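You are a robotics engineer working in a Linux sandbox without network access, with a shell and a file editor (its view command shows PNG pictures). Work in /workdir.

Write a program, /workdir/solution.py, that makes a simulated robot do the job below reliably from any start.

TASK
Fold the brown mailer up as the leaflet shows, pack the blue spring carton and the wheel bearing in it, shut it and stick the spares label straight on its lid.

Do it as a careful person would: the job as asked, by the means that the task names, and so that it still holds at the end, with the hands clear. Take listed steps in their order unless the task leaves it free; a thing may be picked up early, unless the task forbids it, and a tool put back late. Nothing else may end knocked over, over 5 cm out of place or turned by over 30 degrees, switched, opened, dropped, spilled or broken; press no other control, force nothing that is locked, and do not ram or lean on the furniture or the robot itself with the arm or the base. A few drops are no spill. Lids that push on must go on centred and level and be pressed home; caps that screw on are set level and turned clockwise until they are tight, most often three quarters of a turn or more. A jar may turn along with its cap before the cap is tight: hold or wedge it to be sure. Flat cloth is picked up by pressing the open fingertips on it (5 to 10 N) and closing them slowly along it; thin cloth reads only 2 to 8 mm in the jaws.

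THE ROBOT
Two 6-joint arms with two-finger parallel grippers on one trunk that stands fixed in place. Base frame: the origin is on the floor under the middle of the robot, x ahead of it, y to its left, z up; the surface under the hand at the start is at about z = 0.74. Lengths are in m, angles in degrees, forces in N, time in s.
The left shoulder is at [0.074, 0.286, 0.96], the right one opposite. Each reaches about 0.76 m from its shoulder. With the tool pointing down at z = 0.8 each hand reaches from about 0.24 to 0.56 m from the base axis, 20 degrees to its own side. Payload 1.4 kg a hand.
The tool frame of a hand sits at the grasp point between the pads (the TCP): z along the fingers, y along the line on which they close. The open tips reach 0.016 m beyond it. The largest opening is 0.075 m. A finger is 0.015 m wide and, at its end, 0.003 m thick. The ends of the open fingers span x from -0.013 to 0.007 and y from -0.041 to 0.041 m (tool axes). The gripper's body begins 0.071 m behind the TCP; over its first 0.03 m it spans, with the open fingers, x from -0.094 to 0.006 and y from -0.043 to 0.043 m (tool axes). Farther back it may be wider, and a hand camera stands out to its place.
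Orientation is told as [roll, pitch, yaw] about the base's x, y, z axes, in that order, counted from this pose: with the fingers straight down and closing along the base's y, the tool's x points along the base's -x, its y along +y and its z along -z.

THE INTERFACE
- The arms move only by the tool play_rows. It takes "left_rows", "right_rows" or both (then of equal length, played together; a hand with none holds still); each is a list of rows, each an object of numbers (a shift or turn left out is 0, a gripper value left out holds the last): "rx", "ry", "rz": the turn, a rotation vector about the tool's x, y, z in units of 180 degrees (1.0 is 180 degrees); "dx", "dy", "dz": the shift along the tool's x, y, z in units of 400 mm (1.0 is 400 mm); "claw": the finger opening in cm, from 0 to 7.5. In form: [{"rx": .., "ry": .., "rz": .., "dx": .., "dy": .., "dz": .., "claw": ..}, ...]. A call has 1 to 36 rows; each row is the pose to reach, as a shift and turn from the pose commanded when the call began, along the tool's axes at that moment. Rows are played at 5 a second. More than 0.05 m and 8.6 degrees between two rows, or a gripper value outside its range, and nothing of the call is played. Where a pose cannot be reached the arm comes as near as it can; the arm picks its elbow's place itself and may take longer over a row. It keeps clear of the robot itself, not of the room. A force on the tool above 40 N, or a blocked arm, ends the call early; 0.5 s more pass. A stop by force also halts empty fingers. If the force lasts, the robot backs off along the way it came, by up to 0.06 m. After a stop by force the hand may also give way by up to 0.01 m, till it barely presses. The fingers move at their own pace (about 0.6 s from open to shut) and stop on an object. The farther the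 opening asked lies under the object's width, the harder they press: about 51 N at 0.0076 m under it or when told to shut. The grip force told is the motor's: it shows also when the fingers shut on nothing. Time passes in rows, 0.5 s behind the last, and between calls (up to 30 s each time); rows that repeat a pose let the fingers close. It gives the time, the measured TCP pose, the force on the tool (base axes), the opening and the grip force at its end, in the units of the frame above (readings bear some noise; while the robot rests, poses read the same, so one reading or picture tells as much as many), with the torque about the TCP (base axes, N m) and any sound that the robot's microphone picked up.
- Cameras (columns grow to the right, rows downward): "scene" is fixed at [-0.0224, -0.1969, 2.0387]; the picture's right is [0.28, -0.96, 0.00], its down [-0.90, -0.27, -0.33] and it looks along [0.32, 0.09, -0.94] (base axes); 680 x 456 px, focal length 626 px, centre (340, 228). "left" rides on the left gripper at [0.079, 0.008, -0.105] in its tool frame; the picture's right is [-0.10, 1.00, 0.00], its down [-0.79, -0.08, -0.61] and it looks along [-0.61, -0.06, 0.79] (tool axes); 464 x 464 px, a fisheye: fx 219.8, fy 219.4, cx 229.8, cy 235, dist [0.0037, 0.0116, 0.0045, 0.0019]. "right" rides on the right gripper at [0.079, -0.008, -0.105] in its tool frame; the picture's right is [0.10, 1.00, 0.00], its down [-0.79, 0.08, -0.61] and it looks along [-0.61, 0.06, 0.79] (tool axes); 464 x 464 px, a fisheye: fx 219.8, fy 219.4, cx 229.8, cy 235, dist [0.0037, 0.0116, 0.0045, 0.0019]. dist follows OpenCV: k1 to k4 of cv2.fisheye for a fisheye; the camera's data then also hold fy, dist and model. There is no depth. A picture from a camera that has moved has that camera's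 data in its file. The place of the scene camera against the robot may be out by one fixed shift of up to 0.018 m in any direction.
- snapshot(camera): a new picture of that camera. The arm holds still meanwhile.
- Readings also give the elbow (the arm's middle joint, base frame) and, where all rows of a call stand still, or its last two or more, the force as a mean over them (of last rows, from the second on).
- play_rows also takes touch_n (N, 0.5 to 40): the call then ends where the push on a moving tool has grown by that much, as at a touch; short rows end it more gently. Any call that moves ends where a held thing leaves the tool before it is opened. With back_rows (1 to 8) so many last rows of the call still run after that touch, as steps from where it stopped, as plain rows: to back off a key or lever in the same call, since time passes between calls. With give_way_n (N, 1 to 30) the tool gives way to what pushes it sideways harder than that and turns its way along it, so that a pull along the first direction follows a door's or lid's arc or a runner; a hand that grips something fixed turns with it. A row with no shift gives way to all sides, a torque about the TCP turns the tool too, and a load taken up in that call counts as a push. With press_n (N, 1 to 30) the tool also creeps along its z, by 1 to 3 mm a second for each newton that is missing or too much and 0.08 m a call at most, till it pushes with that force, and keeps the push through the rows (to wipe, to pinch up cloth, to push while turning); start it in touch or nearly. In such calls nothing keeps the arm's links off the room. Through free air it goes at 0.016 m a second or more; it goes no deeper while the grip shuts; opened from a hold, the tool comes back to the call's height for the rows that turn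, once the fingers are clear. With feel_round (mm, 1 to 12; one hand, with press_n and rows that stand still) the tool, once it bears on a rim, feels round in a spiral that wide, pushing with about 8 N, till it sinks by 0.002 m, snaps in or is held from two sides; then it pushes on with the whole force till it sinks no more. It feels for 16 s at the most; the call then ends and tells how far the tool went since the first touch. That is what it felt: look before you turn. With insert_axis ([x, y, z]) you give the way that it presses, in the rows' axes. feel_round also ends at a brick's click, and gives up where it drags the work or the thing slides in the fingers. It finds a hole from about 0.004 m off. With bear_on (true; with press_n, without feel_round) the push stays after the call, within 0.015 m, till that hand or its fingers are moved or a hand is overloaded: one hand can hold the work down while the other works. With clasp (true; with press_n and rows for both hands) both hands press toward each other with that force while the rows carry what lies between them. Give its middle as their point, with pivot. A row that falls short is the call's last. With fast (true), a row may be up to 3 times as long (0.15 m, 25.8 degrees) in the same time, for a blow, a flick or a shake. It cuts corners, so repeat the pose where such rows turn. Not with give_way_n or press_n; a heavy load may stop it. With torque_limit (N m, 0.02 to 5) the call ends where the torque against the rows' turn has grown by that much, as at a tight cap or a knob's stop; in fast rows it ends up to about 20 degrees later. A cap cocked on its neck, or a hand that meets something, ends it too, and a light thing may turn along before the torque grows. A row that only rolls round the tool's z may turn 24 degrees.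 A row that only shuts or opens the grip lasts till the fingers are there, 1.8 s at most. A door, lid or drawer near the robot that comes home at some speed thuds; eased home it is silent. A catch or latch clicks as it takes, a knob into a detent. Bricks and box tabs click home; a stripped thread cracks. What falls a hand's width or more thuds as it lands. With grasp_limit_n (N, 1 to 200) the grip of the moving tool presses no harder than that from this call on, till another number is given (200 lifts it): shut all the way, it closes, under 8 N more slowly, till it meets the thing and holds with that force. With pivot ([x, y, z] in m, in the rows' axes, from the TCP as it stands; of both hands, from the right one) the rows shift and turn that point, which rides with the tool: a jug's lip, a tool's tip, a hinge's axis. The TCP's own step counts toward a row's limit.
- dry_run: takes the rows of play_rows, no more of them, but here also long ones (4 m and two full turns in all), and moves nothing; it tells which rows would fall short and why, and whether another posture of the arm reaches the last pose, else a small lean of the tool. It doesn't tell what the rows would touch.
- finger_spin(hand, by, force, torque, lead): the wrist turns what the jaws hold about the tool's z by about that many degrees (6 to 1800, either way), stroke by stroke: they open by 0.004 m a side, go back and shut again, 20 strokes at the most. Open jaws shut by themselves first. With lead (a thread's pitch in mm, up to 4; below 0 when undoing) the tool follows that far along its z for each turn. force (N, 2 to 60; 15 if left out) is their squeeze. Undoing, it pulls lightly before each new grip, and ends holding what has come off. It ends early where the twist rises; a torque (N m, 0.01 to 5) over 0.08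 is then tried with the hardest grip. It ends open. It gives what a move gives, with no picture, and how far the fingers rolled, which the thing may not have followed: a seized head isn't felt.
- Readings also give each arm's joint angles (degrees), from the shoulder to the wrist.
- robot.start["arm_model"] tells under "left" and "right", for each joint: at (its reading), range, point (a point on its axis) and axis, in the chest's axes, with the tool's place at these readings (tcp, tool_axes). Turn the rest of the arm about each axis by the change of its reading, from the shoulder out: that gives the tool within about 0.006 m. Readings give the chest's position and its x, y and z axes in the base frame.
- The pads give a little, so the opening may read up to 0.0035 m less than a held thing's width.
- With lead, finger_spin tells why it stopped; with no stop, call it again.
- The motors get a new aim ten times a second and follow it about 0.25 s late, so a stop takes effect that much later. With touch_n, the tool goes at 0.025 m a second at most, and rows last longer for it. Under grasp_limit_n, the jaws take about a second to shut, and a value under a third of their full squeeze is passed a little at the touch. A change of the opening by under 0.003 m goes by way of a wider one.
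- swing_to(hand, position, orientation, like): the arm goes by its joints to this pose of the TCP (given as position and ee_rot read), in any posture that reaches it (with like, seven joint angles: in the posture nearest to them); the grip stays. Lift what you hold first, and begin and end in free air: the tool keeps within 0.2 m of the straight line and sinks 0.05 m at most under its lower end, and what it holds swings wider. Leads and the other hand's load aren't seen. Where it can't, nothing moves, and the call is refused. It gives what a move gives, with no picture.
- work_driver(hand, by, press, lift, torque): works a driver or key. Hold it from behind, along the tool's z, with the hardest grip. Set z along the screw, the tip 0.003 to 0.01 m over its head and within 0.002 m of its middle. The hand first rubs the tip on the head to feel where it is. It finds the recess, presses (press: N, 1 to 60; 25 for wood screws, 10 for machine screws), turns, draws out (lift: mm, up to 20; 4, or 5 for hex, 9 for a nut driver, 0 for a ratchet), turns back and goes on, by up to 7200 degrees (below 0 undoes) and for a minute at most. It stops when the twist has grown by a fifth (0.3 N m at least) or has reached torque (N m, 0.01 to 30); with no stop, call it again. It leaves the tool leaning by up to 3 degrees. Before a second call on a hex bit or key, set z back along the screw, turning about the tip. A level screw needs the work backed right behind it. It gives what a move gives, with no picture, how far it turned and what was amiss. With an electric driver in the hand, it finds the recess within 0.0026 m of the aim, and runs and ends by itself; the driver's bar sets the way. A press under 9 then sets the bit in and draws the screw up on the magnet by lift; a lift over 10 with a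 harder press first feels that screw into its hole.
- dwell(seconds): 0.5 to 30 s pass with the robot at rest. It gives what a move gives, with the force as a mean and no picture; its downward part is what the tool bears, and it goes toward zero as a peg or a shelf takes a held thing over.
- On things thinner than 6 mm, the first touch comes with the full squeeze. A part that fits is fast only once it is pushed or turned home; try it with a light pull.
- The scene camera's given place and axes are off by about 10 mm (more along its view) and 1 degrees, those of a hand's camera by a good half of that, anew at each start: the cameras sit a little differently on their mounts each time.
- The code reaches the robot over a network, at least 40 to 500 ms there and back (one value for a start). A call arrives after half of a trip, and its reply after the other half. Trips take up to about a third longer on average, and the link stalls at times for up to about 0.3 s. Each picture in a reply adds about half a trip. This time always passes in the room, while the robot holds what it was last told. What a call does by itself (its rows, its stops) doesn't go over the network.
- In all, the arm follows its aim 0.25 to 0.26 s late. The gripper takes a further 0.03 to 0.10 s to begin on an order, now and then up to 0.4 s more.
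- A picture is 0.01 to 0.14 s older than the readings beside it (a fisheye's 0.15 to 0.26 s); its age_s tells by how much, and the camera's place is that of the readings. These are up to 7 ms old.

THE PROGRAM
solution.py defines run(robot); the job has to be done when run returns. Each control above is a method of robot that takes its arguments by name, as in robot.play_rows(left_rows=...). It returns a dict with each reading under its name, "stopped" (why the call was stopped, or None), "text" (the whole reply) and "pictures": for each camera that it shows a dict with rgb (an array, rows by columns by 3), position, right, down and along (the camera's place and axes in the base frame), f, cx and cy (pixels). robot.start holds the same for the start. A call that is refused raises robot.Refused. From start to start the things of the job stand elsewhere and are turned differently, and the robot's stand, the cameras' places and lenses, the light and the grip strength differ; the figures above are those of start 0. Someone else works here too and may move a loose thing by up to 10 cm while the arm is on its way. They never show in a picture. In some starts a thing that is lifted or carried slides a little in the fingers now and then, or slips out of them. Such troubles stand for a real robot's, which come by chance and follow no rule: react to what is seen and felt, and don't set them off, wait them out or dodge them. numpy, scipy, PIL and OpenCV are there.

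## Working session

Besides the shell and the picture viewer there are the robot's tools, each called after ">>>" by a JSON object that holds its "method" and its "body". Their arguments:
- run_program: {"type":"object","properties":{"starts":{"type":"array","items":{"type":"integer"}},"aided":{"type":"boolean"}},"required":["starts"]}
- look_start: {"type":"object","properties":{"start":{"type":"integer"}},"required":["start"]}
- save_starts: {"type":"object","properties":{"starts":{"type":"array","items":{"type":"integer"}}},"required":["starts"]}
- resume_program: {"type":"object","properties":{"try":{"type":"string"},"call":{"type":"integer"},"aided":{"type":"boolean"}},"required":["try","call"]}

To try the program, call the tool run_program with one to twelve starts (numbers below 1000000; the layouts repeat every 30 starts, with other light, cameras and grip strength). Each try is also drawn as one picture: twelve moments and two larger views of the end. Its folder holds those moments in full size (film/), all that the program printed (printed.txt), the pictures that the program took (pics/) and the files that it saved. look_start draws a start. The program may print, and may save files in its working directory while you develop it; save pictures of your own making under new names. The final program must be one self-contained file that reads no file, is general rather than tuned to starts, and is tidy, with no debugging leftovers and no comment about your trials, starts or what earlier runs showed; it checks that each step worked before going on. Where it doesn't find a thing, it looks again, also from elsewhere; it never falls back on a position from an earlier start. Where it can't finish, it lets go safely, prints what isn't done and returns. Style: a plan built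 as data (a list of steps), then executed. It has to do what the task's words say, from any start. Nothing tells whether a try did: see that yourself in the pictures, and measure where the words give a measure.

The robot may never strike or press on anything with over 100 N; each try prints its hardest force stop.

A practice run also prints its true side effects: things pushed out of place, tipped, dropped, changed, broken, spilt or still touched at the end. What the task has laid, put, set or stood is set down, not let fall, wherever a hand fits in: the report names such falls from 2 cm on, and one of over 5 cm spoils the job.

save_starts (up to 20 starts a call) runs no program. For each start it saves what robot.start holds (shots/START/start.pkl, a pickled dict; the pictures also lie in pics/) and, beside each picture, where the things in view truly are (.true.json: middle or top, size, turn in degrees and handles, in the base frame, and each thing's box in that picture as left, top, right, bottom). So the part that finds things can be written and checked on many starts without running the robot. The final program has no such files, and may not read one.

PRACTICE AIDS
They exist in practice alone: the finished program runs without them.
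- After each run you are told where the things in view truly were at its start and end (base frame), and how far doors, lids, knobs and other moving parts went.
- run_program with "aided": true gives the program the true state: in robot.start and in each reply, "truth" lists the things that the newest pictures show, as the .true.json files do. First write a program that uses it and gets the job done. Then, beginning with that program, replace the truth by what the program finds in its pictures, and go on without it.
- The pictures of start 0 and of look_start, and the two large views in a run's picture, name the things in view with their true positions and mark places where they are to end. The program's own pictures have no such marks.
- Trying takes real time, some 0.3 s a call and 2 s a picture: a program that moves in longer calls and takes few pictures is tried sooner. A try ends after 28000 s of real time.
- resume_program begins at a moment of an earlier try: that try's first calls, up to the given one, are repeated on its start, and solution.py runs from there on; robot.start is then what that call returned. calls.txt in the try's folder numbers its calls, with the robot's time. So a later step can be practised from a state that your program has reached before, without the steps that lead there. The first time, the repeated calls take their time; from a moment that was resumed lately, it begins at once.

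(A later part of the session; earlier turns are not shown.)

```bash
cd /workdir/src; wc -l *.py; cat core.py tips.py mailer.py
```

```text
    52 clear.py
   223 core.py
    64 exp.py
    54 flat0.py
   120 lab.py
   112 mailer.py
   203 moves.py
   189 rig.py
    50 rig0.py
    94 sight.py
    46 tips.py
   139 world.py
    51 x0.py
    28 x1.py
    15 x10.py
    40 x11.py
    63 x12.py
    70 x13.py
    64 x14.py
    51 x15.py
    28 x2.py
    54 x3.py
    74 x4.py
    41 x5.py
    63 x6.py
    23 x7.py
    24 x8.py
    30 x9.py
    36 y1.py
  2101 total
from collections import namedtuple
from itertools import product

import cv2
import numpy as np
from scipy.spatial import ConvexHull
from scipy.spatial.distance import cdist
from scipy.spatial.transform import Rotation

SIDES = ("left", "right")
DOWN = np.diag([-1.0, 1.0, -1.0])
UP = np.array([0.0, 0.0, 1.0])
TABLE = 0.74
TIP = 0.016


# ---------------------------------------------------------------- geometry

def unit(v):
    v = np.asarray(v, float)
    return v / np.linalg.norm(v)


def turn(axis, degrees):
    """Rotation matrix about a unit axis."""
    x, y, z = axis
    k = np.array([[0, -z, y], [z, 0, -x], [-y, x, 0]])
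    a = np.radians(degrees)
    return np.eye(3) + np.sin(a) * k + (1 - np.cos(a)) * k @ k


def attitude(yaw=0.0, pitch=0.0, roll=0.0):
    """Tool axes for angles counted from the fingers-down pose."""
    return turn((0, 0, 1), yaw) @ turn((0, 1, 0), pitch) @ turn((1, 0, 0), roll) @ DOWN


def frame(rotation=None, position=(0, 0, 0)):
    t = np.eye(4)
    if rotation is not None:
        t[:3, :3] = rotation
    t[:3, 3] = position
    return t


def inverse(t):
    return frame(t[:3, :3].T, -t[:3, :3].T @ t[:3, 3])


def carry(t, points):
    return np.asarray(points, float) @ t[:3, :3].T + t[:3, 3]


def about(axis, point, degrees):
    r = turn(axis, degrees)
    return frame(r, np.asarray(point) - r @ point)


def placed(x, y, yaw):
    return frame(turn(UP, yaw), (x, y, TABLE))


def heading(t):
    return np.degrees(np.arctan2(t[1, 0], t[0, 0]))


def cos_sin(degrees):
    return np.cos(np.radians(degrees)), np.sin(np.radians(degrees))


def steps(first, last, most):
    return np.linspace(first, last, int(np.ceil(abs(last - first) / most)) + 1)


def rotvec(rotation):
    return Rotation.from_matrix(rotation).as_rotvec()


def nudge(v):
    """Frame of a shift v[:3] and a rotation vector v[3:]."""
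    return frame(Rotation.from_rotvec(v[3:6]).as_matrix(), v[:3])


def blend(a, b, share):
    w = rotvec(a[:3, :3].T @ b[:3, :3])
    return frame(a[:3, :3] @ Rotation.from_rotvec(w * share).as_matrix(),
                 a[:3, 3] + share * (b[:3, 3] - a[:3, 3]))


def apart(a, b):
    """Distance (m) and angle (degrees) between two frames."""
    return (np.linalg.norm(a[:3, 3] - b[:3, 3]),
            np.degrees(np.linalg.norm(rotvec(a[:3, :3].T @ b[:3, :3]))))


def wrap(degrees):
    return (degrees + 180.0) % 360.0 - 180.0


# -------------------------------------------------------------- kinematics

def tool_reading(reply, side):
    roll, pitch, yaw = reply[side + "_ee_rot"]
    return frame(attitude(yaw, pitch, roll), reply[side + "_position"])


class Chain:
    """One arm's six joints, from the model that the robot gives at the start."""

    def __init__(self, start, side):
        model = start["arm_model"][side]
        keep = [i for i, a in enumerate(model["axis"]) if np.linalg.norm(a) > 0.5]
        self.keep = keep
        self.at = np.array(model["at"])[keep]
        self.limits = np.array(model["range"])[keep]
        self.axes = [unit(model["axis"][i]) for i in keep]
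        chest = np.array(start["chest position"])
        self.points = [np.array(model["point"][i]) + chest for i in keep]
        u, _, v = np.linalg.svd(np.array(model["tool_axes"]).T)
        self.tool = frame(u @ v, np.array(model["tcp"]) + chest)
        wrist = self.points[5] + self.axes[5] * ((self.points[4] - self.points[5]) @ self.axes[5])
        self.wrist = carry(inverse(self.tool), wrist)
        out = unit((wrist - self.points[0]) * (1, 1, 0))
        plane = np.array([((p - self.points[0]) @ out, p[2]) for p in (*self.points[1:4], wrist)])
        self.shoulder, self.lengths = plane[0], np.linalg.norm(np.diff(plane, axis=0), axis=1)
        self.zero = self.angles(self.tool)
        self.senses = np.sign(wrap(self.angles(self.forward(self.at + 2.0)) - self.zero))

    def links(self, q):
        t, out = np.eye(4), []
        for axis, point, angle in zip(self.axes, self.points, q - self.at):
            t = t @ about(axis, point, angle)
            out.append(t)
        return out

    def forward(self, q):
        return self.links(q)[-1] @ self.tool

    def jacobian(self, q):
        links = self.links(q)
        tool = links[-1] @ self.tool
        axes = np.array([t[:3, :3] @ a for t, a in zip(links, self.axes)])
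        points = np.array([carry(t, p) for t, p in zip(links, self.points)])
        return tool, np.hstack([np.cross(axes, tool[:3, 3] - points), axes]).T

    def weight_torque(self, q):
        """The torque of the arm's own weight about each joint (N m)."""
        links = self.links(q)
        points = np.array([carry(t, p) for t, p in zip(links, self.points)])
        axes = np.array([t[:3, :3] @ a for t, a in zip(links, self.axes)])
        centres = np.array([points[0], *(points[1:4] + points[2:5]) / 2, points[5],
                            carry(links[-1] @ self.tool, (-0.04, 0, -0.085))])
        masses = np.array([0.0, 1.47, 0.98, 0.47, 0.4, 0.55])
        moments = np.cumsum((centres * masses[:, None])[::-1], 0)[::-1]
        levers = moments - points * np.cumsum(masses[::-1])[::-1, None]
        return -9.81 * (levers[:, 1] * axes[:, 0] - levers[:, 0] * axes[:, 1])

    def angles(self, tool):
        """The six angles that make up a posture, each from a zero of its own (degrees)."""
        wrist = carry(tool, self.wrist)
        bearing = np.arctan2(*(wrist - self.points[0])[1::-1])
        out = np.array([np.cos(bearing), np.sin(bearing), 0.0])
        across, fingers = np.cross(UP, out), tool[:3, 2]
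        dip = np.arctan2(-fingers[2], fingers @ out)
        upper, fore, last = self.lengths
        reach = (wrist - self.points[0]) @ out - self.shoulder[0] - last * np.cos(dip)
        rise = wrist[2] - self.shoulder[1] + last * np.sin(dip)
        bend = np.arccos(np.clip((reach ** 2 + rise ** 2 - upper ** 2 - fore ** 2) / (2 * upper * fore), -1, 1))
        lift = -np.arctan2(rise, reach) - np.arctan2(fore * np.sin(bend), upper + fore * np.cos(bend))
        swivel = np.sin(dip) * out + np.cos(dip) * UP
        roll = np.arctan2(swivel @ tool[:3, 1], -swivel @ tool[:3, 0])
        return np.degrees([bearing, lift, bend, dip - lift - bend, np.arcsin(fingers @ across), roll])

    def solve(self, goal):
        """Joint angles for a pose of the tool, whether or not the joints go that far."""
        return self.at + self.senses * wrap(self.angles(goal) - self.zero)

    def slack(self, q):
        """By how many degrees each joint keeps off its nearer end."""
        return np.minimum(q - self.limits[:, 0], self.limits[:, 1] - q)


# ----------------------------------------------------------------- cameras

class View:
    """A picture with its lens and its place."""

    def __init__(self, data):
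        self.rgb = np.asarray(data["rgb"])
        u, _, v = np.linalg.svd(np.array([data["right"], data["down"], data["along"]], float).T)
        self.pose = frame(u @ v, data["position"])
        self.f = np.array([data["f"], data.get("fy", data["f"])], float)
        self.centre = np.array([data["cx"], data["cy"]], float)
        self.dist = np.array(data["dist"], float) if "dist" in data else None

    def bend(self, angle):
        k, a = self.dist, angle * angle
        return angle * (1 + a * (k[0] + a * (k[1] + a * (k[2] + a * k[3]))))

    def pixels(self, local):
        """Pixels of points given in the camera's own frame."""
        if self.dist is None:
            return local[..., :2] / np.maximum(local[..., 2:], 1e-6) * self.f + self.centre
        r = np.linalg.norm(local[..., :2], axis=-1, keepdims=True) + 1e-12
        return local[..., :2] / r * self.bend(np.arctan2(r, local[..., 2:])) * self.f + self.centre

    def project(self, points):
        return self.pixels(carry(inverse(self.pose), points))

    def rays(self, pixels):
        """Unit rays, in the camera's own frame."""
        xy = (np.asarray(pixels, float) - self.centre) / self.f
        r = np.linalg.norm(xy, axis=-1, keepdims=True) + 1e-12
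        if self.dist is None:
            angle = np.arctan(r)
        else:
            angle = np.minimum(r, 1.6)
            for _ in range(8):
                angle -= 0.8 * (self.bend(angle) - np.minimum(r, 1.6))
        return np.concatenate([xy / r * np.sin(angle), np.cos(angle)], -1)

    def onto(self, pixels, height):
        rays = self.rays(pixels) @ self.pose[:3, :3].T
        return self.pose[:3, 3] + rays * ((height - self.pose[2, 3]) / rays[..., 2:])


# Outlines of the two open fingertips in the left hand's picture, in pixels from each tip's end.
TIP_OUTLINES = ([(5.0, 30.0), (4.8, 14.0), (1.8, 0.6), (-1.8, 0.0), (-18.8, 28.0)],
                [(19.5, 27.5), (1.8, 0.0), (-1.9, 0.7), (-2.3, 16.0), (-0.8, 30.0)])
TIP_CORNER = np.array([0.0059, 0.0392, 0.016])


def sample(image, pixels):
    return cv2.remap(image, pixels[..., 0].astype("f4"), pixels[..., 1].astype("f4"),
                     cv2.INTER_LINEAR, borderMode=cv2.BORDER_REPLICATE)


def find_tip(shade, outline, guess):
    """Pixel of a dark fingertip's end near the guess, and how well its outline stands out."""
    points, normals = [], []
    for a, b in zip(outline[:-1], outline[1:]):
        length = np.linalg.norm(b - a)
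        count = int(length) if length > 5 else 14
        points += [a + (b - a) * (k + 0.5) / count for k in range(count)]
        normals += [np.array([a[1] - b[1], b[0] - a[0]]) / length] * count
    points, normals = np.array(points), np.array(normals)
    normals *= np.sign(((points - [0, 20]) * normals).sum(1).mean())
    best = np.asarray(guess, float)
    for reach, step in ((26, 1.0), (1.5, 0.15)):
        ticks = np.arange(-reach, reach + step / 2, step)
        shifts = best + np.stack(np.meshgrid(ticks, ticks), -1).reshape(-1, 2)
        at = shifts[:, None] + points
        inner, outer = sample(shade, at - 0.8 * normals), sample(shade, at + 0.8 * normals)
        score = (np.clip(outer - inner, -0.2, None) / (outer + inner + 10)).mean(1) if step == 1 else (outer - inner).mean(1)
        if step == 1:
            quality = score.max()
        best = shifts[score.argmax()]
    return best, quality


def find_tips(view, mount, side):
    """Pixels of the two open fingertips; the first is the one on the tool's -y."""
    shade = cv2.GaussianBlur(view.rgb[..., :2].astype("f4").mean(-1), (0, 0), 0.6)
    outlines = [np.array(o) for o in TIP_OUTLINES]
    if side == "right":
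        outlines = [o * [-1, 1] for o in outlines[::-1]]
    corners = np.array([TIP_CORNER * [1, -1, 1], TIP_CORNER])
    guesses = view.pixels(carry(inverse(mount), corners))
    found = [find_tip(shade, o, g) for o, g in zip(outlines, guesses)]
    return np.array([f[0] for f in found]), min(f[1] for f in found), corners


# -------------------------------------------------------------- the mailer

CARD = 0.003


def both_halves(half):
    return half + [(-x, y) for x, y in half[::-1]]


def die_line():
    """Each panel of the blank: parent, a point on its crease, the way it runs, outline (mm).

    The mailer's own frame: x to its right, y toward its lid, z up from under its floor.
    """
    panels = {
        "floor": (None, (0, 0), (0, 1), both_halves([(93.3, -56.5), (93.3, 56.5)])),
        "front wall": ("floor", (0, -56.5), (0, -1), both_halves(
            [(3, -106.5), (8, -110.5), (10, -115.5), (90, -115.5), (90, -56.5)])),
        "back wall": ("floor", (0, 56.5), (0, 1), both_halves([(90, 56.5), (90, 115.7)])),
        "lid": ("back wall", (0, 115.7), (0, 1), both_halves([(82, 115.7), (82, 225)])),
        "tuck flap": ("lid", (0, 225), (0, 1), both_halves([(77, 225), (77, 260), (72, 273), (60, 279)])),
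    }
    ear = [(90, 60), (139, 61), (142, 64), (142, 99), (118, 111.5), (90, 113)]
    inner = [(159.2, 53.4), (217, 52), (217, 41), (221.5, 40), (221.5, 20), (217, 19)]
    sides = {
        "front ear": ("front wall", (90, -85), [(x, -y) for x, y in ear]),
        "back ear": ("back wall", (90, 85), ear),
        "outer wall": ("floor", (93.3, 0), [(93.3, -58), (152.4, -58), (152.4, 58), (93.3, 58)]),
        "wall top": ("outer wall", (152.4, 0), [(152.4, -53.5), (159.2, -53.4), (159.2, 53.4), (152.4, 53.5)]),
        "inner wall": ("wall top", (159.2, 0), inner + [(x, -y) for x, y in inner[::-1]]),
        "lid wing": ("lid", (82, 170), [(82, 118), (100, 126), (118, 143), (132, 168), (132, 203), (82, 219)]),
    }
    for side, sign in (("left", -1), ("right", 1)):
        for name, (parent, (x, y), outline) in sides.items():
            parent = f"{side} {parent}" if parent in sides else parent
            panels[f"{side} {name}"] = (parent, (sign * x, y), (sign, 0), [(sign * a, b) for a, b in outline])
    return panels


class Blank:
    """The mailer as panels on creases, with points along the panels' edges."""

    def __init__(self):
        panels = die_line()
        self.names = list(panels)
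        self.index = {name: k for k, name in enumerate(self.names)}
        self.parents = [self.index.get(p[0]) for p in panels.values()]
        self.pivots = np.array([(*p[1], 1.5) for p in panels.values()]) / 1000
        self.runs = np.array([(*p[2], 0.0) for p in panels.values()])
        self.axes = np.cross(self.runs, UP)
        self.outlines = [np.array(p[3], float) / 1000 for p in panels.values()]
        self.moved_by = np.eye(len(panels), dtype=bool)
        for k, parent in enumerate(self.parents):
            if parent is not None:
                self.moved_by[k] |= self.moved_by[parent]
        self.chart = np.full((1201, 1201), -1, np.int32)
        for k, outline in enumerate(self.outlines):
            cv2.fillPoly(self.chart, [np.round(outline * 2000 + 600).astype(np.int32)], k)
        hulls = [ConvexHull(outline).equations for outline in self.outlines]
        self.hulls = np.array([np.resize(hull, (max(map(len, hulls)), 3)) for hull in hulls])
        edges = [(k, *e) for k, outline in enumerate(self.outlines) for e in self.along(outline)]
        self.owner = np.array([e[0] for e in edges])
        self.points = np.array([e[1] for e in edges])
        self.normals = np.array([e[2] for e in edges])
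        self.neighbour = self.panel_at(self.points + 0.0008 * self.normals)

    @staticmethod
    def along(outline, step=0.005):
        after = np.roll(outline, -1, 0)
        sense = np.sign((outline[:, 0] * after[:, 1] - outline[:, 1] * after[:, 0]).sum())
        for a, b in zip(outline, after):
            count = int(np.linalg.norm(b - a) / step)
            way = unit(b - a)
            for k in range(count if count > 1 else 0):
                yield (*(a + (b - a) * (k + 0.5) / count), 0.0), (sense * way[1], -sense * way[0], 0.0)

    def panel_at(self, flat):
        cell = np.clip(np.round(flat[..., :2] * 2000 + 600), 0, 1200).astype(int)
        return self.chart[cell[..., 1], cell[..., 0]]

    def frames(self, pose, folds):
        """For each panel, the frame that takes its place in the flat blank to where it is."""
        out = [pose]
        for k in range(1, len(self.names)):
            out.append(out[self.parents[k]] @ about(self.axes[k], self.pivots[k], folds[k]))
        return np.array(out)

    def rim(self, frames):
        owners = frames[self.owner]
        return np.einsum("nij,nj->ni", owners[:, :3, :3], self.points) + owners[:, :3, 3]

    def distances(self, frames, points):
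        """For each panel, how far the points are from it."""
        local = (points - frames[:, None, :3, 3]) @ frames[:, :3, :3]
        beside = (local[..., :2] @ self.hulls[..., :2].transpose(0, 2, 1) + self.hulls[:, None, :, 2]).max(-1)
        return np.hypot(np.maximum(beside, 0), np.maximum(np.abs(local[..., 2] - CARD / 2) - CARD / 2, 0))

    def hits(self, frames, eye, rays):
        """The first panel that each ray meets (-1 for none), and how far off."""
        first, depth = np.full(len(rays), -1), np.full(len(rays), np.inf)
        for k, panel in enumerate(frames):
            origin, ways = carry(inverse(panel), eye), rays @ panel[:3, :3]
            for level in (0.0, CARD / 2, CARD):
                t = (level - origin[2]) / (ways[:, 2] + 1e-12)
                met = (t > 0) & (t < depth) & (self.panel_at(origin + ways * t[:, None]) == k)
                first[met], depth[met] = k, t[met]
        return first, depth


BLANK = Blank()
```

```bash
cd /workdir/src; cat world.py sight.py clear.py rig.py
```

```text
# --------------------------------------------------- what is known, and how well

STIFFNESS = np.array([80.0, 80.0, 80.0, 10.0, 10.0, 10.0])
OFFSET, SAG, BASE, MOUNT, DRIFT = slice(0, 6), slice(6, 12), slice(12, 18), slice(18, 24), slice(24, 30)
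ARM_SPREAD = np.r_[[2.0] * 6, 0.01, 0.05, 0.1, 0.3, 0.4, 0.01, [0.002] * 3, [0.004] * 3,
                   [0.004] * 3, [0.008] * 3, [0.0008] * 3, [0.004] * 3]
ARM_SAG = np.array([0.0, 0.0, 0.0, 0.4, 0.0, 0.0])
PART = {"left": np.arange(0, 30), "right": np.arange(30, 60), "scene": np.arange(60, 66),
        "box": np.arange(66, 72), "folds": np.arange(72, 72 + len(BLANK.names))}


def twist(before, after):
    """The small motion from one frame to another, as shift and turn about the origin."""
    spin = after[:3, :3] @ before[:3, :3].T - np.eye(3)
    w = np.array([spin[2, 1] - spin[1, 2], spin[0, 2] - spin[2, 0], spin[1, 0] - spin[0, 1]]) / 2
    return np.r_[after[:3, 3] - before[:3, 3] - np.cross(w, before[:3, 3]), w]


class World:
    """One Kalman filter over the arms' errors, the cameras' places and the mailer's shape."""

    def __init__(self, start):
        self.chains = {s: Chain(start, s) for s in SIDES}
        self.mounts = {s: inverse(tool_reading(start, s)) @ View(start["pictures"][s]).pose for s in SIDES}
        self.last_seen = {s: self.chains[s].at.copy() for s in SIDES}
        spread = np.r_[ARM_SPREAD, ARM_SPREAD, [0.012] * 3, [0.02] * 3, [1e-4] * 6, [0.1] * len(BLANK.names)]
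        self.x = np.zeros(len(spread))
        self.cov = np.diag(spread ** 2)
        for side in SIDES:
            self.x[PART[side][SAG]] = ARM_SAG

    def box(self, x=None):
        v = (self.x if x is None else x)[PART["box"]]
        return frame(turn(UP, v[5]) @ turn((0, 1, 0), v[4]) @ turn((1, 0, 0), v[3]), v[:3] + TABLE * UP)

    def panels(self, x=None):
        return BLANK.frames(self.box(x), (self.x if x is None else x)[PART["folds"]])

    def supposing(self, box, folds):
        angles = [folds.get(name, angle) for name, angle in zip(BLANK.names, self.x[PART["folds"]])]
        return BLANK.frames(self.box() if box is None else box, angles)

    def fold(self, name):
        return self.x[PART["folds"][BLANK.index[name]]]

    def forget(self, entries, values, spreads):
        self.x[entries] = values
        self.cov[entries, :] = self.cov[:, entries] = 0.0
        self.cov[entries, entries] = np.square(spreads)

    def put_box(self, x, y, yaw, shift=0.005, spin=2.0):
        self.forget(PART["box"], (x, y, 0, 0, 0, yaw), (shift, shift, 0.0007, 0.3, 0.3, spin))

    def put_fold(self, name, angle, spread):
        self.forget(PART["folds"][[BLANK.index[name]]], angle, spread)

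    def joint_error(self, side, q, v):
        return v[OFFSET] + v[SAG] * self.chains[side].weight_torque(q)

    def nearness(self, side, q):
        return 0.9 * np.exp(-np.square(q - self.last_seen[side]).sum() / (2 * 25.0 ** 2))

    def true_tool(self, side, q, x=None, fresh=False):
        """Where the tool truly is at these joint readings."""
        v = (self.x if x is None else x)[PART[side]]
        drift = v[DRIFT] * (1.0 if fresh else self.nearness(side, q))
        return nudge(v[BASE]) @ self.chains[side].forward(q + self.joint_error(side, q, v)) @ nudge(drift)

    def readings_for(self, side, goal):
        """Joint readings at which the tool truly is at the goal."""
        chain, v = self.chains[side], self.x[PART[side]]
        goal = inverse(nudge(v[BASE])) @ goal
        q = chain.solve(goal) - v[OFFSET]
        exact = chain.solve(goal @ inverse(nudge(v[DRIFT] * self.nearness(side, q))))
        return exact - self.joint_error(side, exact - self.joint_error(side, q, v), v)

    def mount(self, side, x):
        v = x[PART[side]][MOUNT]
        return frame(None, v[:3]) @ self.mounts[side] @ nudge(np.r_[0, 0, 0, v[3:]])

    def camera(self, shot, x=None):
        x = self.x if x is None else x
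        if shot.camera == "scene":
            return shot.given @ nudge(x[PART["scene"]])
        return self.true_tool(shot.camera, shot.joints, x, True) @ self.mount(shot.camera, x)

    def arrive(self, shot):
        """Let the part of an arm's error that belongs to one posture fade with the way since."""
        if shot.camera in SIDES:
            keep, entries = self.nearness(shot.camera, shot.joints), PART[shot.camera][DRIFT]
            self.x[entries] *= keep
            self.cov[entries, :] *= keep
            self.cov[:, entries] *= keep
            self.cov[entries, entries] += (1 - keep ** 2) * ARM_SPREAD[DRIFT] ** 2
            self.last_seen[shot.camera] = shot.joints

    def twists(self, shot, x):
        """For each panel, how it moves against the camera with each entry of the state."""
        out = np.zeros((len(BLANK.names), 6, len(x)))
        camera, box, panels = self.camera(shot, x), self.box(x), self.panels(x)
        for k in np.r_[PART[shot.camera], PART["box"]]:
            y = x.copy()
            y[k] += 1e-5
            moved = twist(box, self.box(y)) if k in PART["box"] else -twist(camera, self.camera(shot, y))
            out[:, :, k] = moved / 1e-5
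        for k in range(1, len(panels)):
            axis = panels[k][:3, :3] @ BLANK.axes[k] * np.radians(1)
            out[BLANK.moved_by[:, k], :, PART["folds"][k]] = np.r_[
                np.cross(carry(panels[k], BLANK.pivots[k]), axis), axis]
        return out

    def posterior(self, jac, weights):
        return np.linalg.solve(np.eye(len(self.x)) + self.cov @ (jac.T * weights) @ jac, self.cov)

    def absorb(self, x, cov):
        self.x, self.cov = x, (cov + cov.T) / 2

    def see_fingertips(self, shot):
        """Fix a hand camera's place on its mount from the open fingertips in its picture."""
        side = shot.camera
        found, quality, corners = find_tips(shot, self.mount(side, self.x), side)
        if quality < 0.1:
            return False

        def expected(x):
            return shot.pixels(carry(inverse(self.mount(side, x)), corners)).ravel()

        x = self.x.copy()
        for _ in range(3):
            jac = np.zeros((4, len(x)))
            for k in PART[side][MOUNT]:
                jac[:, k] = (expected(x + 1e-5 * np.eye(len(x))[k]) - expected(x)) / 1e-5
            weights = np.full(4, 0.3 ** -2)
            cov = self.posterior(jac, weights)
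            x = self.x + cov @ (jac.T * weights) @ (found.ravel() - expected(x) + jac @ (x - self.x))
        self.absorb(x, cov)
        return True


# ------------------------------------------------- following the mailer's edges

class Shot(View):
    """A picture, with what the edge search needs of it."""

    def __init__(self, data, camera, world):
        super().__init__(data)
        self.camera, self.given = camera, self.pose
        if camera in SIDES:
            self.joints = world.chains[camera].solve(self.given @ inverse(world.mounts[camera]))
        smooth = cv2.GaussianBlur(self.rgb.astype("f4"), (0, 0), 0.7)
        self.light, self.blue = smooth.mean(-1), smooth[..., 2].copy()
        self.warmth = np.log((smooth[..., 0] + 6) / (smooth[..., 2] + 6))

    def inside(self, pixels, margin=6):
        height, width = self.light.shape
        ok = (pixels > margin).all(-1) & (pixels < np.array([width, height]) - margin).all(-1)
        return ok & (np.linalg.norm(pixels - self.centre, axis=-1) < 228 if self.dist is not None else True)


class Edges:
    """The edges of the mailer that a picture should show, for one guess of the state."""

    def __init__(self, world, shot, x):
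        panels, camera = world.panels(x), world.camera(shot, x)
        eye, owners = camera[:3, 3], panels[BLANK.owner]
        axes = owners[:, :3, :3]
        local_eye = np.einsum("nji,nj->ni", axes, eye - owners[:, :3, 3])
        cut_seen = ((local_eye - BLANK.points) * BLANK.normals).sum(1) > 0
        level = np.where((local_eye[:, 2] > CARD / 2) != cut_seen, CARD, 0.0)
        points = np.einsum("nij,nj->ni", axes, BLANK.points + level[:, None] * UP) + owners[:, :3, 3]
        ways = np.einsum("nij,nj->ni", axes, np.cross(UP, BLANK.normals))
        into = np.einsum("nij,nj->ni", axes, -0.002 * BLANK.normals + (CARD / 2 - level[:, None]) * UP)
        to_camera = inverse(camera)
        pixels = shot.pixels(carry(to_camera, points))
        slopes = np.stack([(shot.pixels(carry(to_camera, points + 1e-5 * e)) - pixels) / 1e-5 for e in np.eye(3)], -1)
        along = np.einsum("nij,nj->ni", slopes, ways)
        across = np.c_[along[:, 1], -along[:, 0]] / (np.linalg.norm(along, axis=1, keepdims=True) + 1e-9)
        across *= -np.sign((across * np.einsum("nij,nj->ni", slopes, into)).sum(1))[:, None]

        def behind(offset):
            return BLANK.hits(panels, eye, shot.rays(pixels + offset * across) @ camera[:3, :3].T)

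        distance = np.linalg.norm(points - eye, axis=1)
        (own, own_depth), (near, near_depth), (far, _) = behind(-1.2), behind(1.5), behind(5.0)
        keep = shot.inside(pixels) & (carry(to_camera, points)[:, 2] > 0) & (np.linalg.norm(along, axis=1) > 120)
        keep &= (own == BLANK.owner) & (near != BLANK.owner) & (near_depth > distance - 0.002)
        keep &= (near < 0) & (far < 0)
        self.index, self.owner = np.flatnonzero(keep), BLANK.owner[keep]
        self.pixels, self.across, self.open = pixels[keep], across[keep], near[keep] < 0
        pull = np.einsum("ni,nij->nj", across, slopes)[keep]
        self.wrench = np.c_[pull, np.cross(points[keep], pull)]

    def jacobian(self, twists):
        return np.einsum("ni,nij->nj", self.wrench, twists[self.owner])

    def search(self, shot, reach):
        """How far across each edge the picture has it (pixels), and whether it was found."""
        ticks = np.arange(-np.ceil(reach.max()) - 3, np.ceil(reach.max()) + 3.01, 0.5)
        at = self.pixels[:, None] + self.across[:, None] * ticks[:, None]
        blue, warmth, light = sample(shot.blue, at), sample(shot.warmth, at), sample(shot.light, at)
        step = blue[:, 8:-4] - blue[:, 4:-8]
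        ticks = ticks[6:-6]
        score = step * (warmth[:, :-12] - warmth[:, 12:] > 0.15) * (light[:, 12:] > light[:, :-12])
        score *= (light[:, :-12] > 0.2 * light[:, 12:]) * (np.abs(ticks) <= reach[:, None])
        best = np.clip((score * np.exp(-0.5 * (ticks / reach[:, None]) ** 2)).argmax(1), 1, len(ticks) - 2)
        rows = np.arange(len(best))
        before, peak, after = (step[rows, best + k] for k in (-1, 0, 1))
        found = (score[rows, best] > 10) & (peak >= np.maximum(before, after) - 1)
        return ticks[best] + 0.5 * np.clip(0.5 * (before - after) / (before - 2 * peak + after - 1e-6), -1, 1), found


def follow_edges(world, shot, x=None):
    """Fit the state to a picture; gives the state, its covariance, the edges and which of them fit."""
    x = world.x.copy() if x is None else x.copy()
    twists, limit = world.twists(shot, x), 30.0
    for _ in range(7):
        edges = Edges(world, shot, x)
        if len(edges.owner) < 8:
            return world.x, world.cov, edges, np.zeros(len(edges.owner), bool)
        jac = edges.jacobian(twists)
        doubt = np.sqrt(np.maximum(np.einsum("ni,ni->n", jac @ world.cov, jac), 0))
        reach = np.clip(2.5 * doubt + 2, 2.5, limit)
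        offsets, found = edges.search(shot, reach)
        target, change = offsets + jac @ (x - world.x), x - world.x
        for scale in (1.0, 0.5, 0.25, 0.15, 0.15):
            weights = found / (1 + ((target - jac @ change) / np.maximum(0.7, scale * reach)) ** 2) / 1.5 ** 2
            cov = world.posterior(jac, weights)
            change = cov @ (jac.T * weights) @ target
        x, limit = world.x + change, max(3.0, min(limit, reach.max()) * 0.6)
    edges.miss = target - jac @ change
    return x, cov, edges, found & (np.abs(edges.miss) < 1.2)


# ------------------------------------------------------------ room for the arms

def hand_balls():
    """Balls that fill a shut hand (x, y, z, radius), and the finger that each rides on (or 0)."""
    balls = []
    for finger in (-1, 1):
        for z in (14, 6, -4, -16, -30, -44, -57):
            radius = 1.5 + 0.125 * (16 - z)
            for x in np.linspace(6 - radius, radius - 2 - 0.77 * (16 - z), 2 if z > -10 else 3):
                balls.append((x, finger * radius, z, radius, finger))
        balls.append((-84, finger * 10, -64, 10, finger))
    balls += [(x, y, -80, 12, 0) for x in (-82, -56, -31, -6) for y in (-45, -15, 15, 45)]
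    balls += [(-44, 0, -115, 31, 0), (-44, 0, -142, 31, 0), (-44, 0, -168, 38, 0)]
    balls += [(15, 0, -130, 8, 0), (40, 0, -123, 8, 0), (62, 0, -117, 8, 0), (86, 0, -112, 22, 0)]
    balls = np.array(balls, float)
    return balls[:, :3] / 1000, balls[:, 3] / 1000, balls[:, 4]


HAND_CENTRES, HAND_RADII, HAND_FINGER = hand_balls()
ARM_RADII = np.array([0.036, 0.036, 0.042, 0.036, 0.036, 0.042, 0.048, 0.055])
IS_FINGER = np.r_[HAND_FINGER != 0, np.zeros(len(ARM_RADII), bool)]


def arm_balls(chain, q, tool, gap):
    """Centres and radii of the balls that fill a hand and its forearm."""
    links = chain.links(q)
    elbow, knuckle = carry(links[2], chain.points[2]), carry(links[3], chain.points[3])
    wrist = carry(tool, chain.wrist)
    outward = np.cross(links[3][:3, :3] @ chain.axes[3] * chain.senses[3], wrist - knuckle) / chain.lengths[2]
    arm = [wrist - 0.05 * outward, (wrist + knuckle) / 2 - 0.04 * outward, *np.linspace(knuckle, elbow, 6)]
    hand = carry(tool, HAND_CENTRES + np.outer(HAND_FINGER, (0, gap / 2, 0)))
    return np.vstack([hand, arm]), np.r_[HAND_RADII, ARM_RADII]


class Block:
    """A box-shaped thing in the room."""

    def __init__(self, name, pose, size):
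        self.name, self.pose, self.size = name, pose, np.asarray(size, float)

    def distance(self, points):
        out = np.abs((points - self.pose[:3, 3]) @ self.pose[:3, :3]) - self.size / 2
        return np.linalg.norm(np.maximum(out, 0), axis=-1) + np.minimum(out.max(-1), 0)


def trunk_distance(points):
    return np.minimum(BEAM.distance(points), points[:, 0] - 0.09)


BEAM = Block("beam", frame(None, (0.0, 0.0, 0.565)), (0.316, 1.6, 0.6))


# ---------------------------------------------------------- moving the hands

class Spot:
    """Where a hand is to be, what it pushes with there, how far it is open, and how the mailer then is."""

    def __init__(self, pose, point=(0, 0, TIP), force=(0, 0, 0), claw=None, box=None, folds=None, touch=()):
        self.pose, self.point, self.force = pose, np.asarray(point, float), np.asarray(force, float)
        self.claw, self.box, self.folds, self.touch = claw, box, folds or {}, touch


def other(side):
    return SIDES[1 - SIDES.index(side)]


class Rig:
    """The two arms and the cameras, commanded in true places."""

    def __init__(self, robot):
        self.robot, self.reply = robot, robot.start
        self.world = World(robot.start)
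        self.aim = {s: self.joints(s) for s in SIDES}
        self.things = {}

    def joints(self, side):
        return self.world.chains[side].solve(tool_reading(self.reply, side))

    def tool(self, side):
        return self.world.true_tool(side, self.joints(side))

    def gap(self, side):
        return self.reply[side + "_finger_gap"]

    def command(self, side, spot, q=None):
        """Joint aims that put the hand on the spot, leaning into the spot's force."""
        q = self.world.readings_for(side, spot.pose) if q is None else q
        wrench = np.r_[spot.force, np.cross(spot.pose[:3, :3] @ spot.point, spot.force)]
        return q + np.degrees(self.world.chains[side].jacobian(q)[1].T @ wrench / STIFFNESS)

    def balls(self, side, q=None, gap=None):
        q = self.joints(side) if q is None else q
        return arm_balls(self.world.chains[side], q, self.world.true_tool(side, q), self.gap(side) if gap is None else gap)

    def room(self, balls, mate, panels, touch=None):
        """The least distance from an arm to anything else, and to what.

        At work (touch names the panels that the fingers may meet) the table and the fingers need less of it.
        """
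        centres, radii = balls
        card, table = BLANK.distances(panels, centres) - radii, centres[:, 2] - radii - TABLE
        if touch is not None:
            lying = panels[:, 2, 2] > 0.995
            card += 0.012 * (lying[:, None] | IS_FINGER)
            card[np.outer(lying | [name in touch for name in BLANK.names], IS_FINGER)] = 1.0
            table = table[~IS_FINGER] + 0.012
        gaps = dict(zip(BLANK.names, card.min(1)), table=table.min(), trunk=(trunk_distance(centres) - radii)[:-4].min())
        gaps.update({b.name: (b.distance(centres) - radii).min() for b in self.things.values()})
        if mate is not None:
            gaps["other arm"] = (cdist(centres, mate[0]) - radii[:, None] - mate[1]).min() - 0.022
        return min((gap, name) for name, gap in gaps.items())

    def reach(self, side, spot):
        """How well the joints allow a spot, a degree counting as 2 mm, and what limits it."""
        chain, q = self.world.chains[side], self.world.readings_for(side, spot.pose)
        aim = self.command(side, spot, q) if spot.force.any() else q
        slack = np.minimum(chain.slack(q), chain.slack(aim)) - (0, 0, 12, 0, 10, 0)
        return (slack.min() * 0.002, f"joint {slack.argmin() + 1}"), q, aim

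    def margin(self, side, spots, mate=None, least=-1.0):
        """How well a hand can work at these spots (m of room), and what limits it; gives up below least."""
        worst, gap, chain, postures = (1.0, ""), 0.03, self.world.chains[side], []
        for spot in spots:
            limit, q, aim = self.reach(side, spot)
            worst = min(worst, limit)
            postures.append((q, aim))
            if worst[0] < least:
                return worst
        for spot, (q, aim) in zip(spots, postures):
            gap = gap if spot.claw is None else spot.claw
            panels = self.world.supposing(spot.box, spot.folds)
            worst = min(worst, self.room(self.balls(side, q, gap), mate, panels, spot.touch))
            if spot.force.any():
                centres, radii = self.balls(side, aim, gap)
                worst = min(worst, ((trunk_distance(centres) - radii)[:-4].min(), "trunk"),
                            ((0.115 - apart(chain.forward(q), chain.forward(aim))[0]) / 2, "softness"))
            if worst[0] < least:
                break
        return worst

    def rows(self, side, aims, step, swing, by_joints=False):
        """Rows through joint aims (each with its opening), at most step (m) and swing (degrees) apart."""
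        chain, q, out = self.world.chains[side], self.aim[side], []
        for goal, claw in aims:
            goal = np.clip(goal, chain.limits[:, 0] + 1, chain.limits[:, 1] - 1)
            pose, end = chain.forward(q), chain.forward(goal)
            count = max(1, int(np.ceil(max(np.divide(apart(pose, end), (step, swing))))))
            while True:
                shares = np.arange(1, count + 1) / count
                poses = [chain.forward(q + s * (goal - q)) if by_joints else blend(pose, end, s) for s in shares]
                if all(d < min(0.049, 1.2 * step) and a < 8.4 for d, a in map(apart, [pose] + poses, poses)):
                    break
                count += 1
            out += [(p, claw) for p in poses]
            q = goal
        return out

    def play(self, paths, rest=1, **options):
        """Play rows for one hand or both; tells whether all of them were reached."""
        count = max(map(len, paths.values())) + rest
        paths = {s: rows + rows[-1:] * (count - len(rows)) for s, rows in paths.items()}
        for first in range(0, count, 36):
            call = {}
            for side, rows in paths.items():
                call[side + "_rows"] = []
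                for pose, claw in rows[first:first + 36]:
                    change = inverse(self.world.chains[side].forward(self.aim[side])) @ pose
                    values = (*change[:3, 3] / 0.4, *rotvec(change[:3, :3]) / np.pi)
                    row = dict(zip(("dx", "dy", "dz", "rx", "ry", "rz"), map(float, values)))
                    call[side + "_rows"].append(row if claw is None else {**row, "claw": float(claw) * 100})
            self.reply = self.robot.play_rows(**call, **options)
            whole = True
            for side, rows in paths.items():
                short = self.reply["stopped"] or any(k.startswith(side + " hand out of reach") for k in self.reply)
                self.aim[side] = self.joints(side) if short else self.world.chains[side].solve(rows[first:first + 36][-1][0])
                whole = whole and not short
            if not whole:
                return False
        return True

    def path(self, side, spots, step=0.03, swing=7.0):
        return self.rows(side, [(self.command(side, s), s.claw) for s in spots], step, swing)

    def move(self, side, spots, step=0.03, swing=7.0, rest=1, **options):
        return self.play({side: self.path(side, spots, step, swing)}, rest, **options)

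    def route(self, side, goal, gap):
        """Joint postures that lead a hand through free air to the goal, or None."""
        chain, start = self.world.chains[side], self.joints(side)
        mate, panels = self.balls(other(side)), self.world.panels()

        def room(q):
            return self.room(self.balls(side, q, gap), mate, panels)[0]

        ends = [(chain.forward(q), room(q)) for q in (start, goal)]

        def free(a, b):
            for share in np.linspace(0, 1, int(np.abs(b - a).max() / 3) + 2)[1:]:
                q = a + share * (b - a)
                need = min(0.03, *(r - 0.002 + 0.25 * apart(pose, chain.forward(q))[0] for pose, r in ends))
                if room(q) < need:
                    return False
            return True

        def raised(q, lift, draw):
            pose = chain.forward(q)
            q = chain.solve(frame(None, lift * UP - draw * pose[:3, 2]) @ pose)
            return np.clip(q, chain.limits[:, 0] + 4, chain.limits[:, 1] - 4)

        if free(start, goal):
            return [goal]
        ways = [(lift, draw) for lift in (0.0, 0.04, 0.09, 0.16, 0.24) for draw in (0.0, 0.05, 0.11)]
        outs = [q for q in (raised(start, *w) for w in ways) if free(start, q)]
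        ins = [q for q in (raised(goal, *w) for w in ways) if free(q, goal)]
        home = chain.solve(parking(side))
        for via in ([], [raised((start + home) / 2, 0.1, 0)], [home]):
            for legs in sorted(([a, *via, b] for a in outs for b in ins),
                               key=lambda legs: np.abs(np.diff([start, *legs, goal], axis=0)).sum())[:60]:
                if all(map(free, legs, legs[1:])):
                    return legs + [goal]
        return None

    def travel(self, side, spot, rest=2, **options):
        """Take a hand to a spot through free air."""
        gap = max(self.gap(side), spot.claw or 0)
        legs = self.route(side, self.command(side, spot), gap)
        if legs is None:
            return False
        return self.play({side: self.rows(side, [(q, spot.claw) for q in legs], 0.04, 8.0, True)}, rest, **options)

    def shoot(self, camera):
        shot = Shot(self.robot.snapshot(camera=camera)["pictures"][camera], camera, self.world)
        self.world.arrive(shot)
        return shot


def parking(side):
    sign = 1 if side == "left" else -1
    return frame(attitude(40 * sign, -15, 0), (0.33, 0.5 * sign, 0.96))
```

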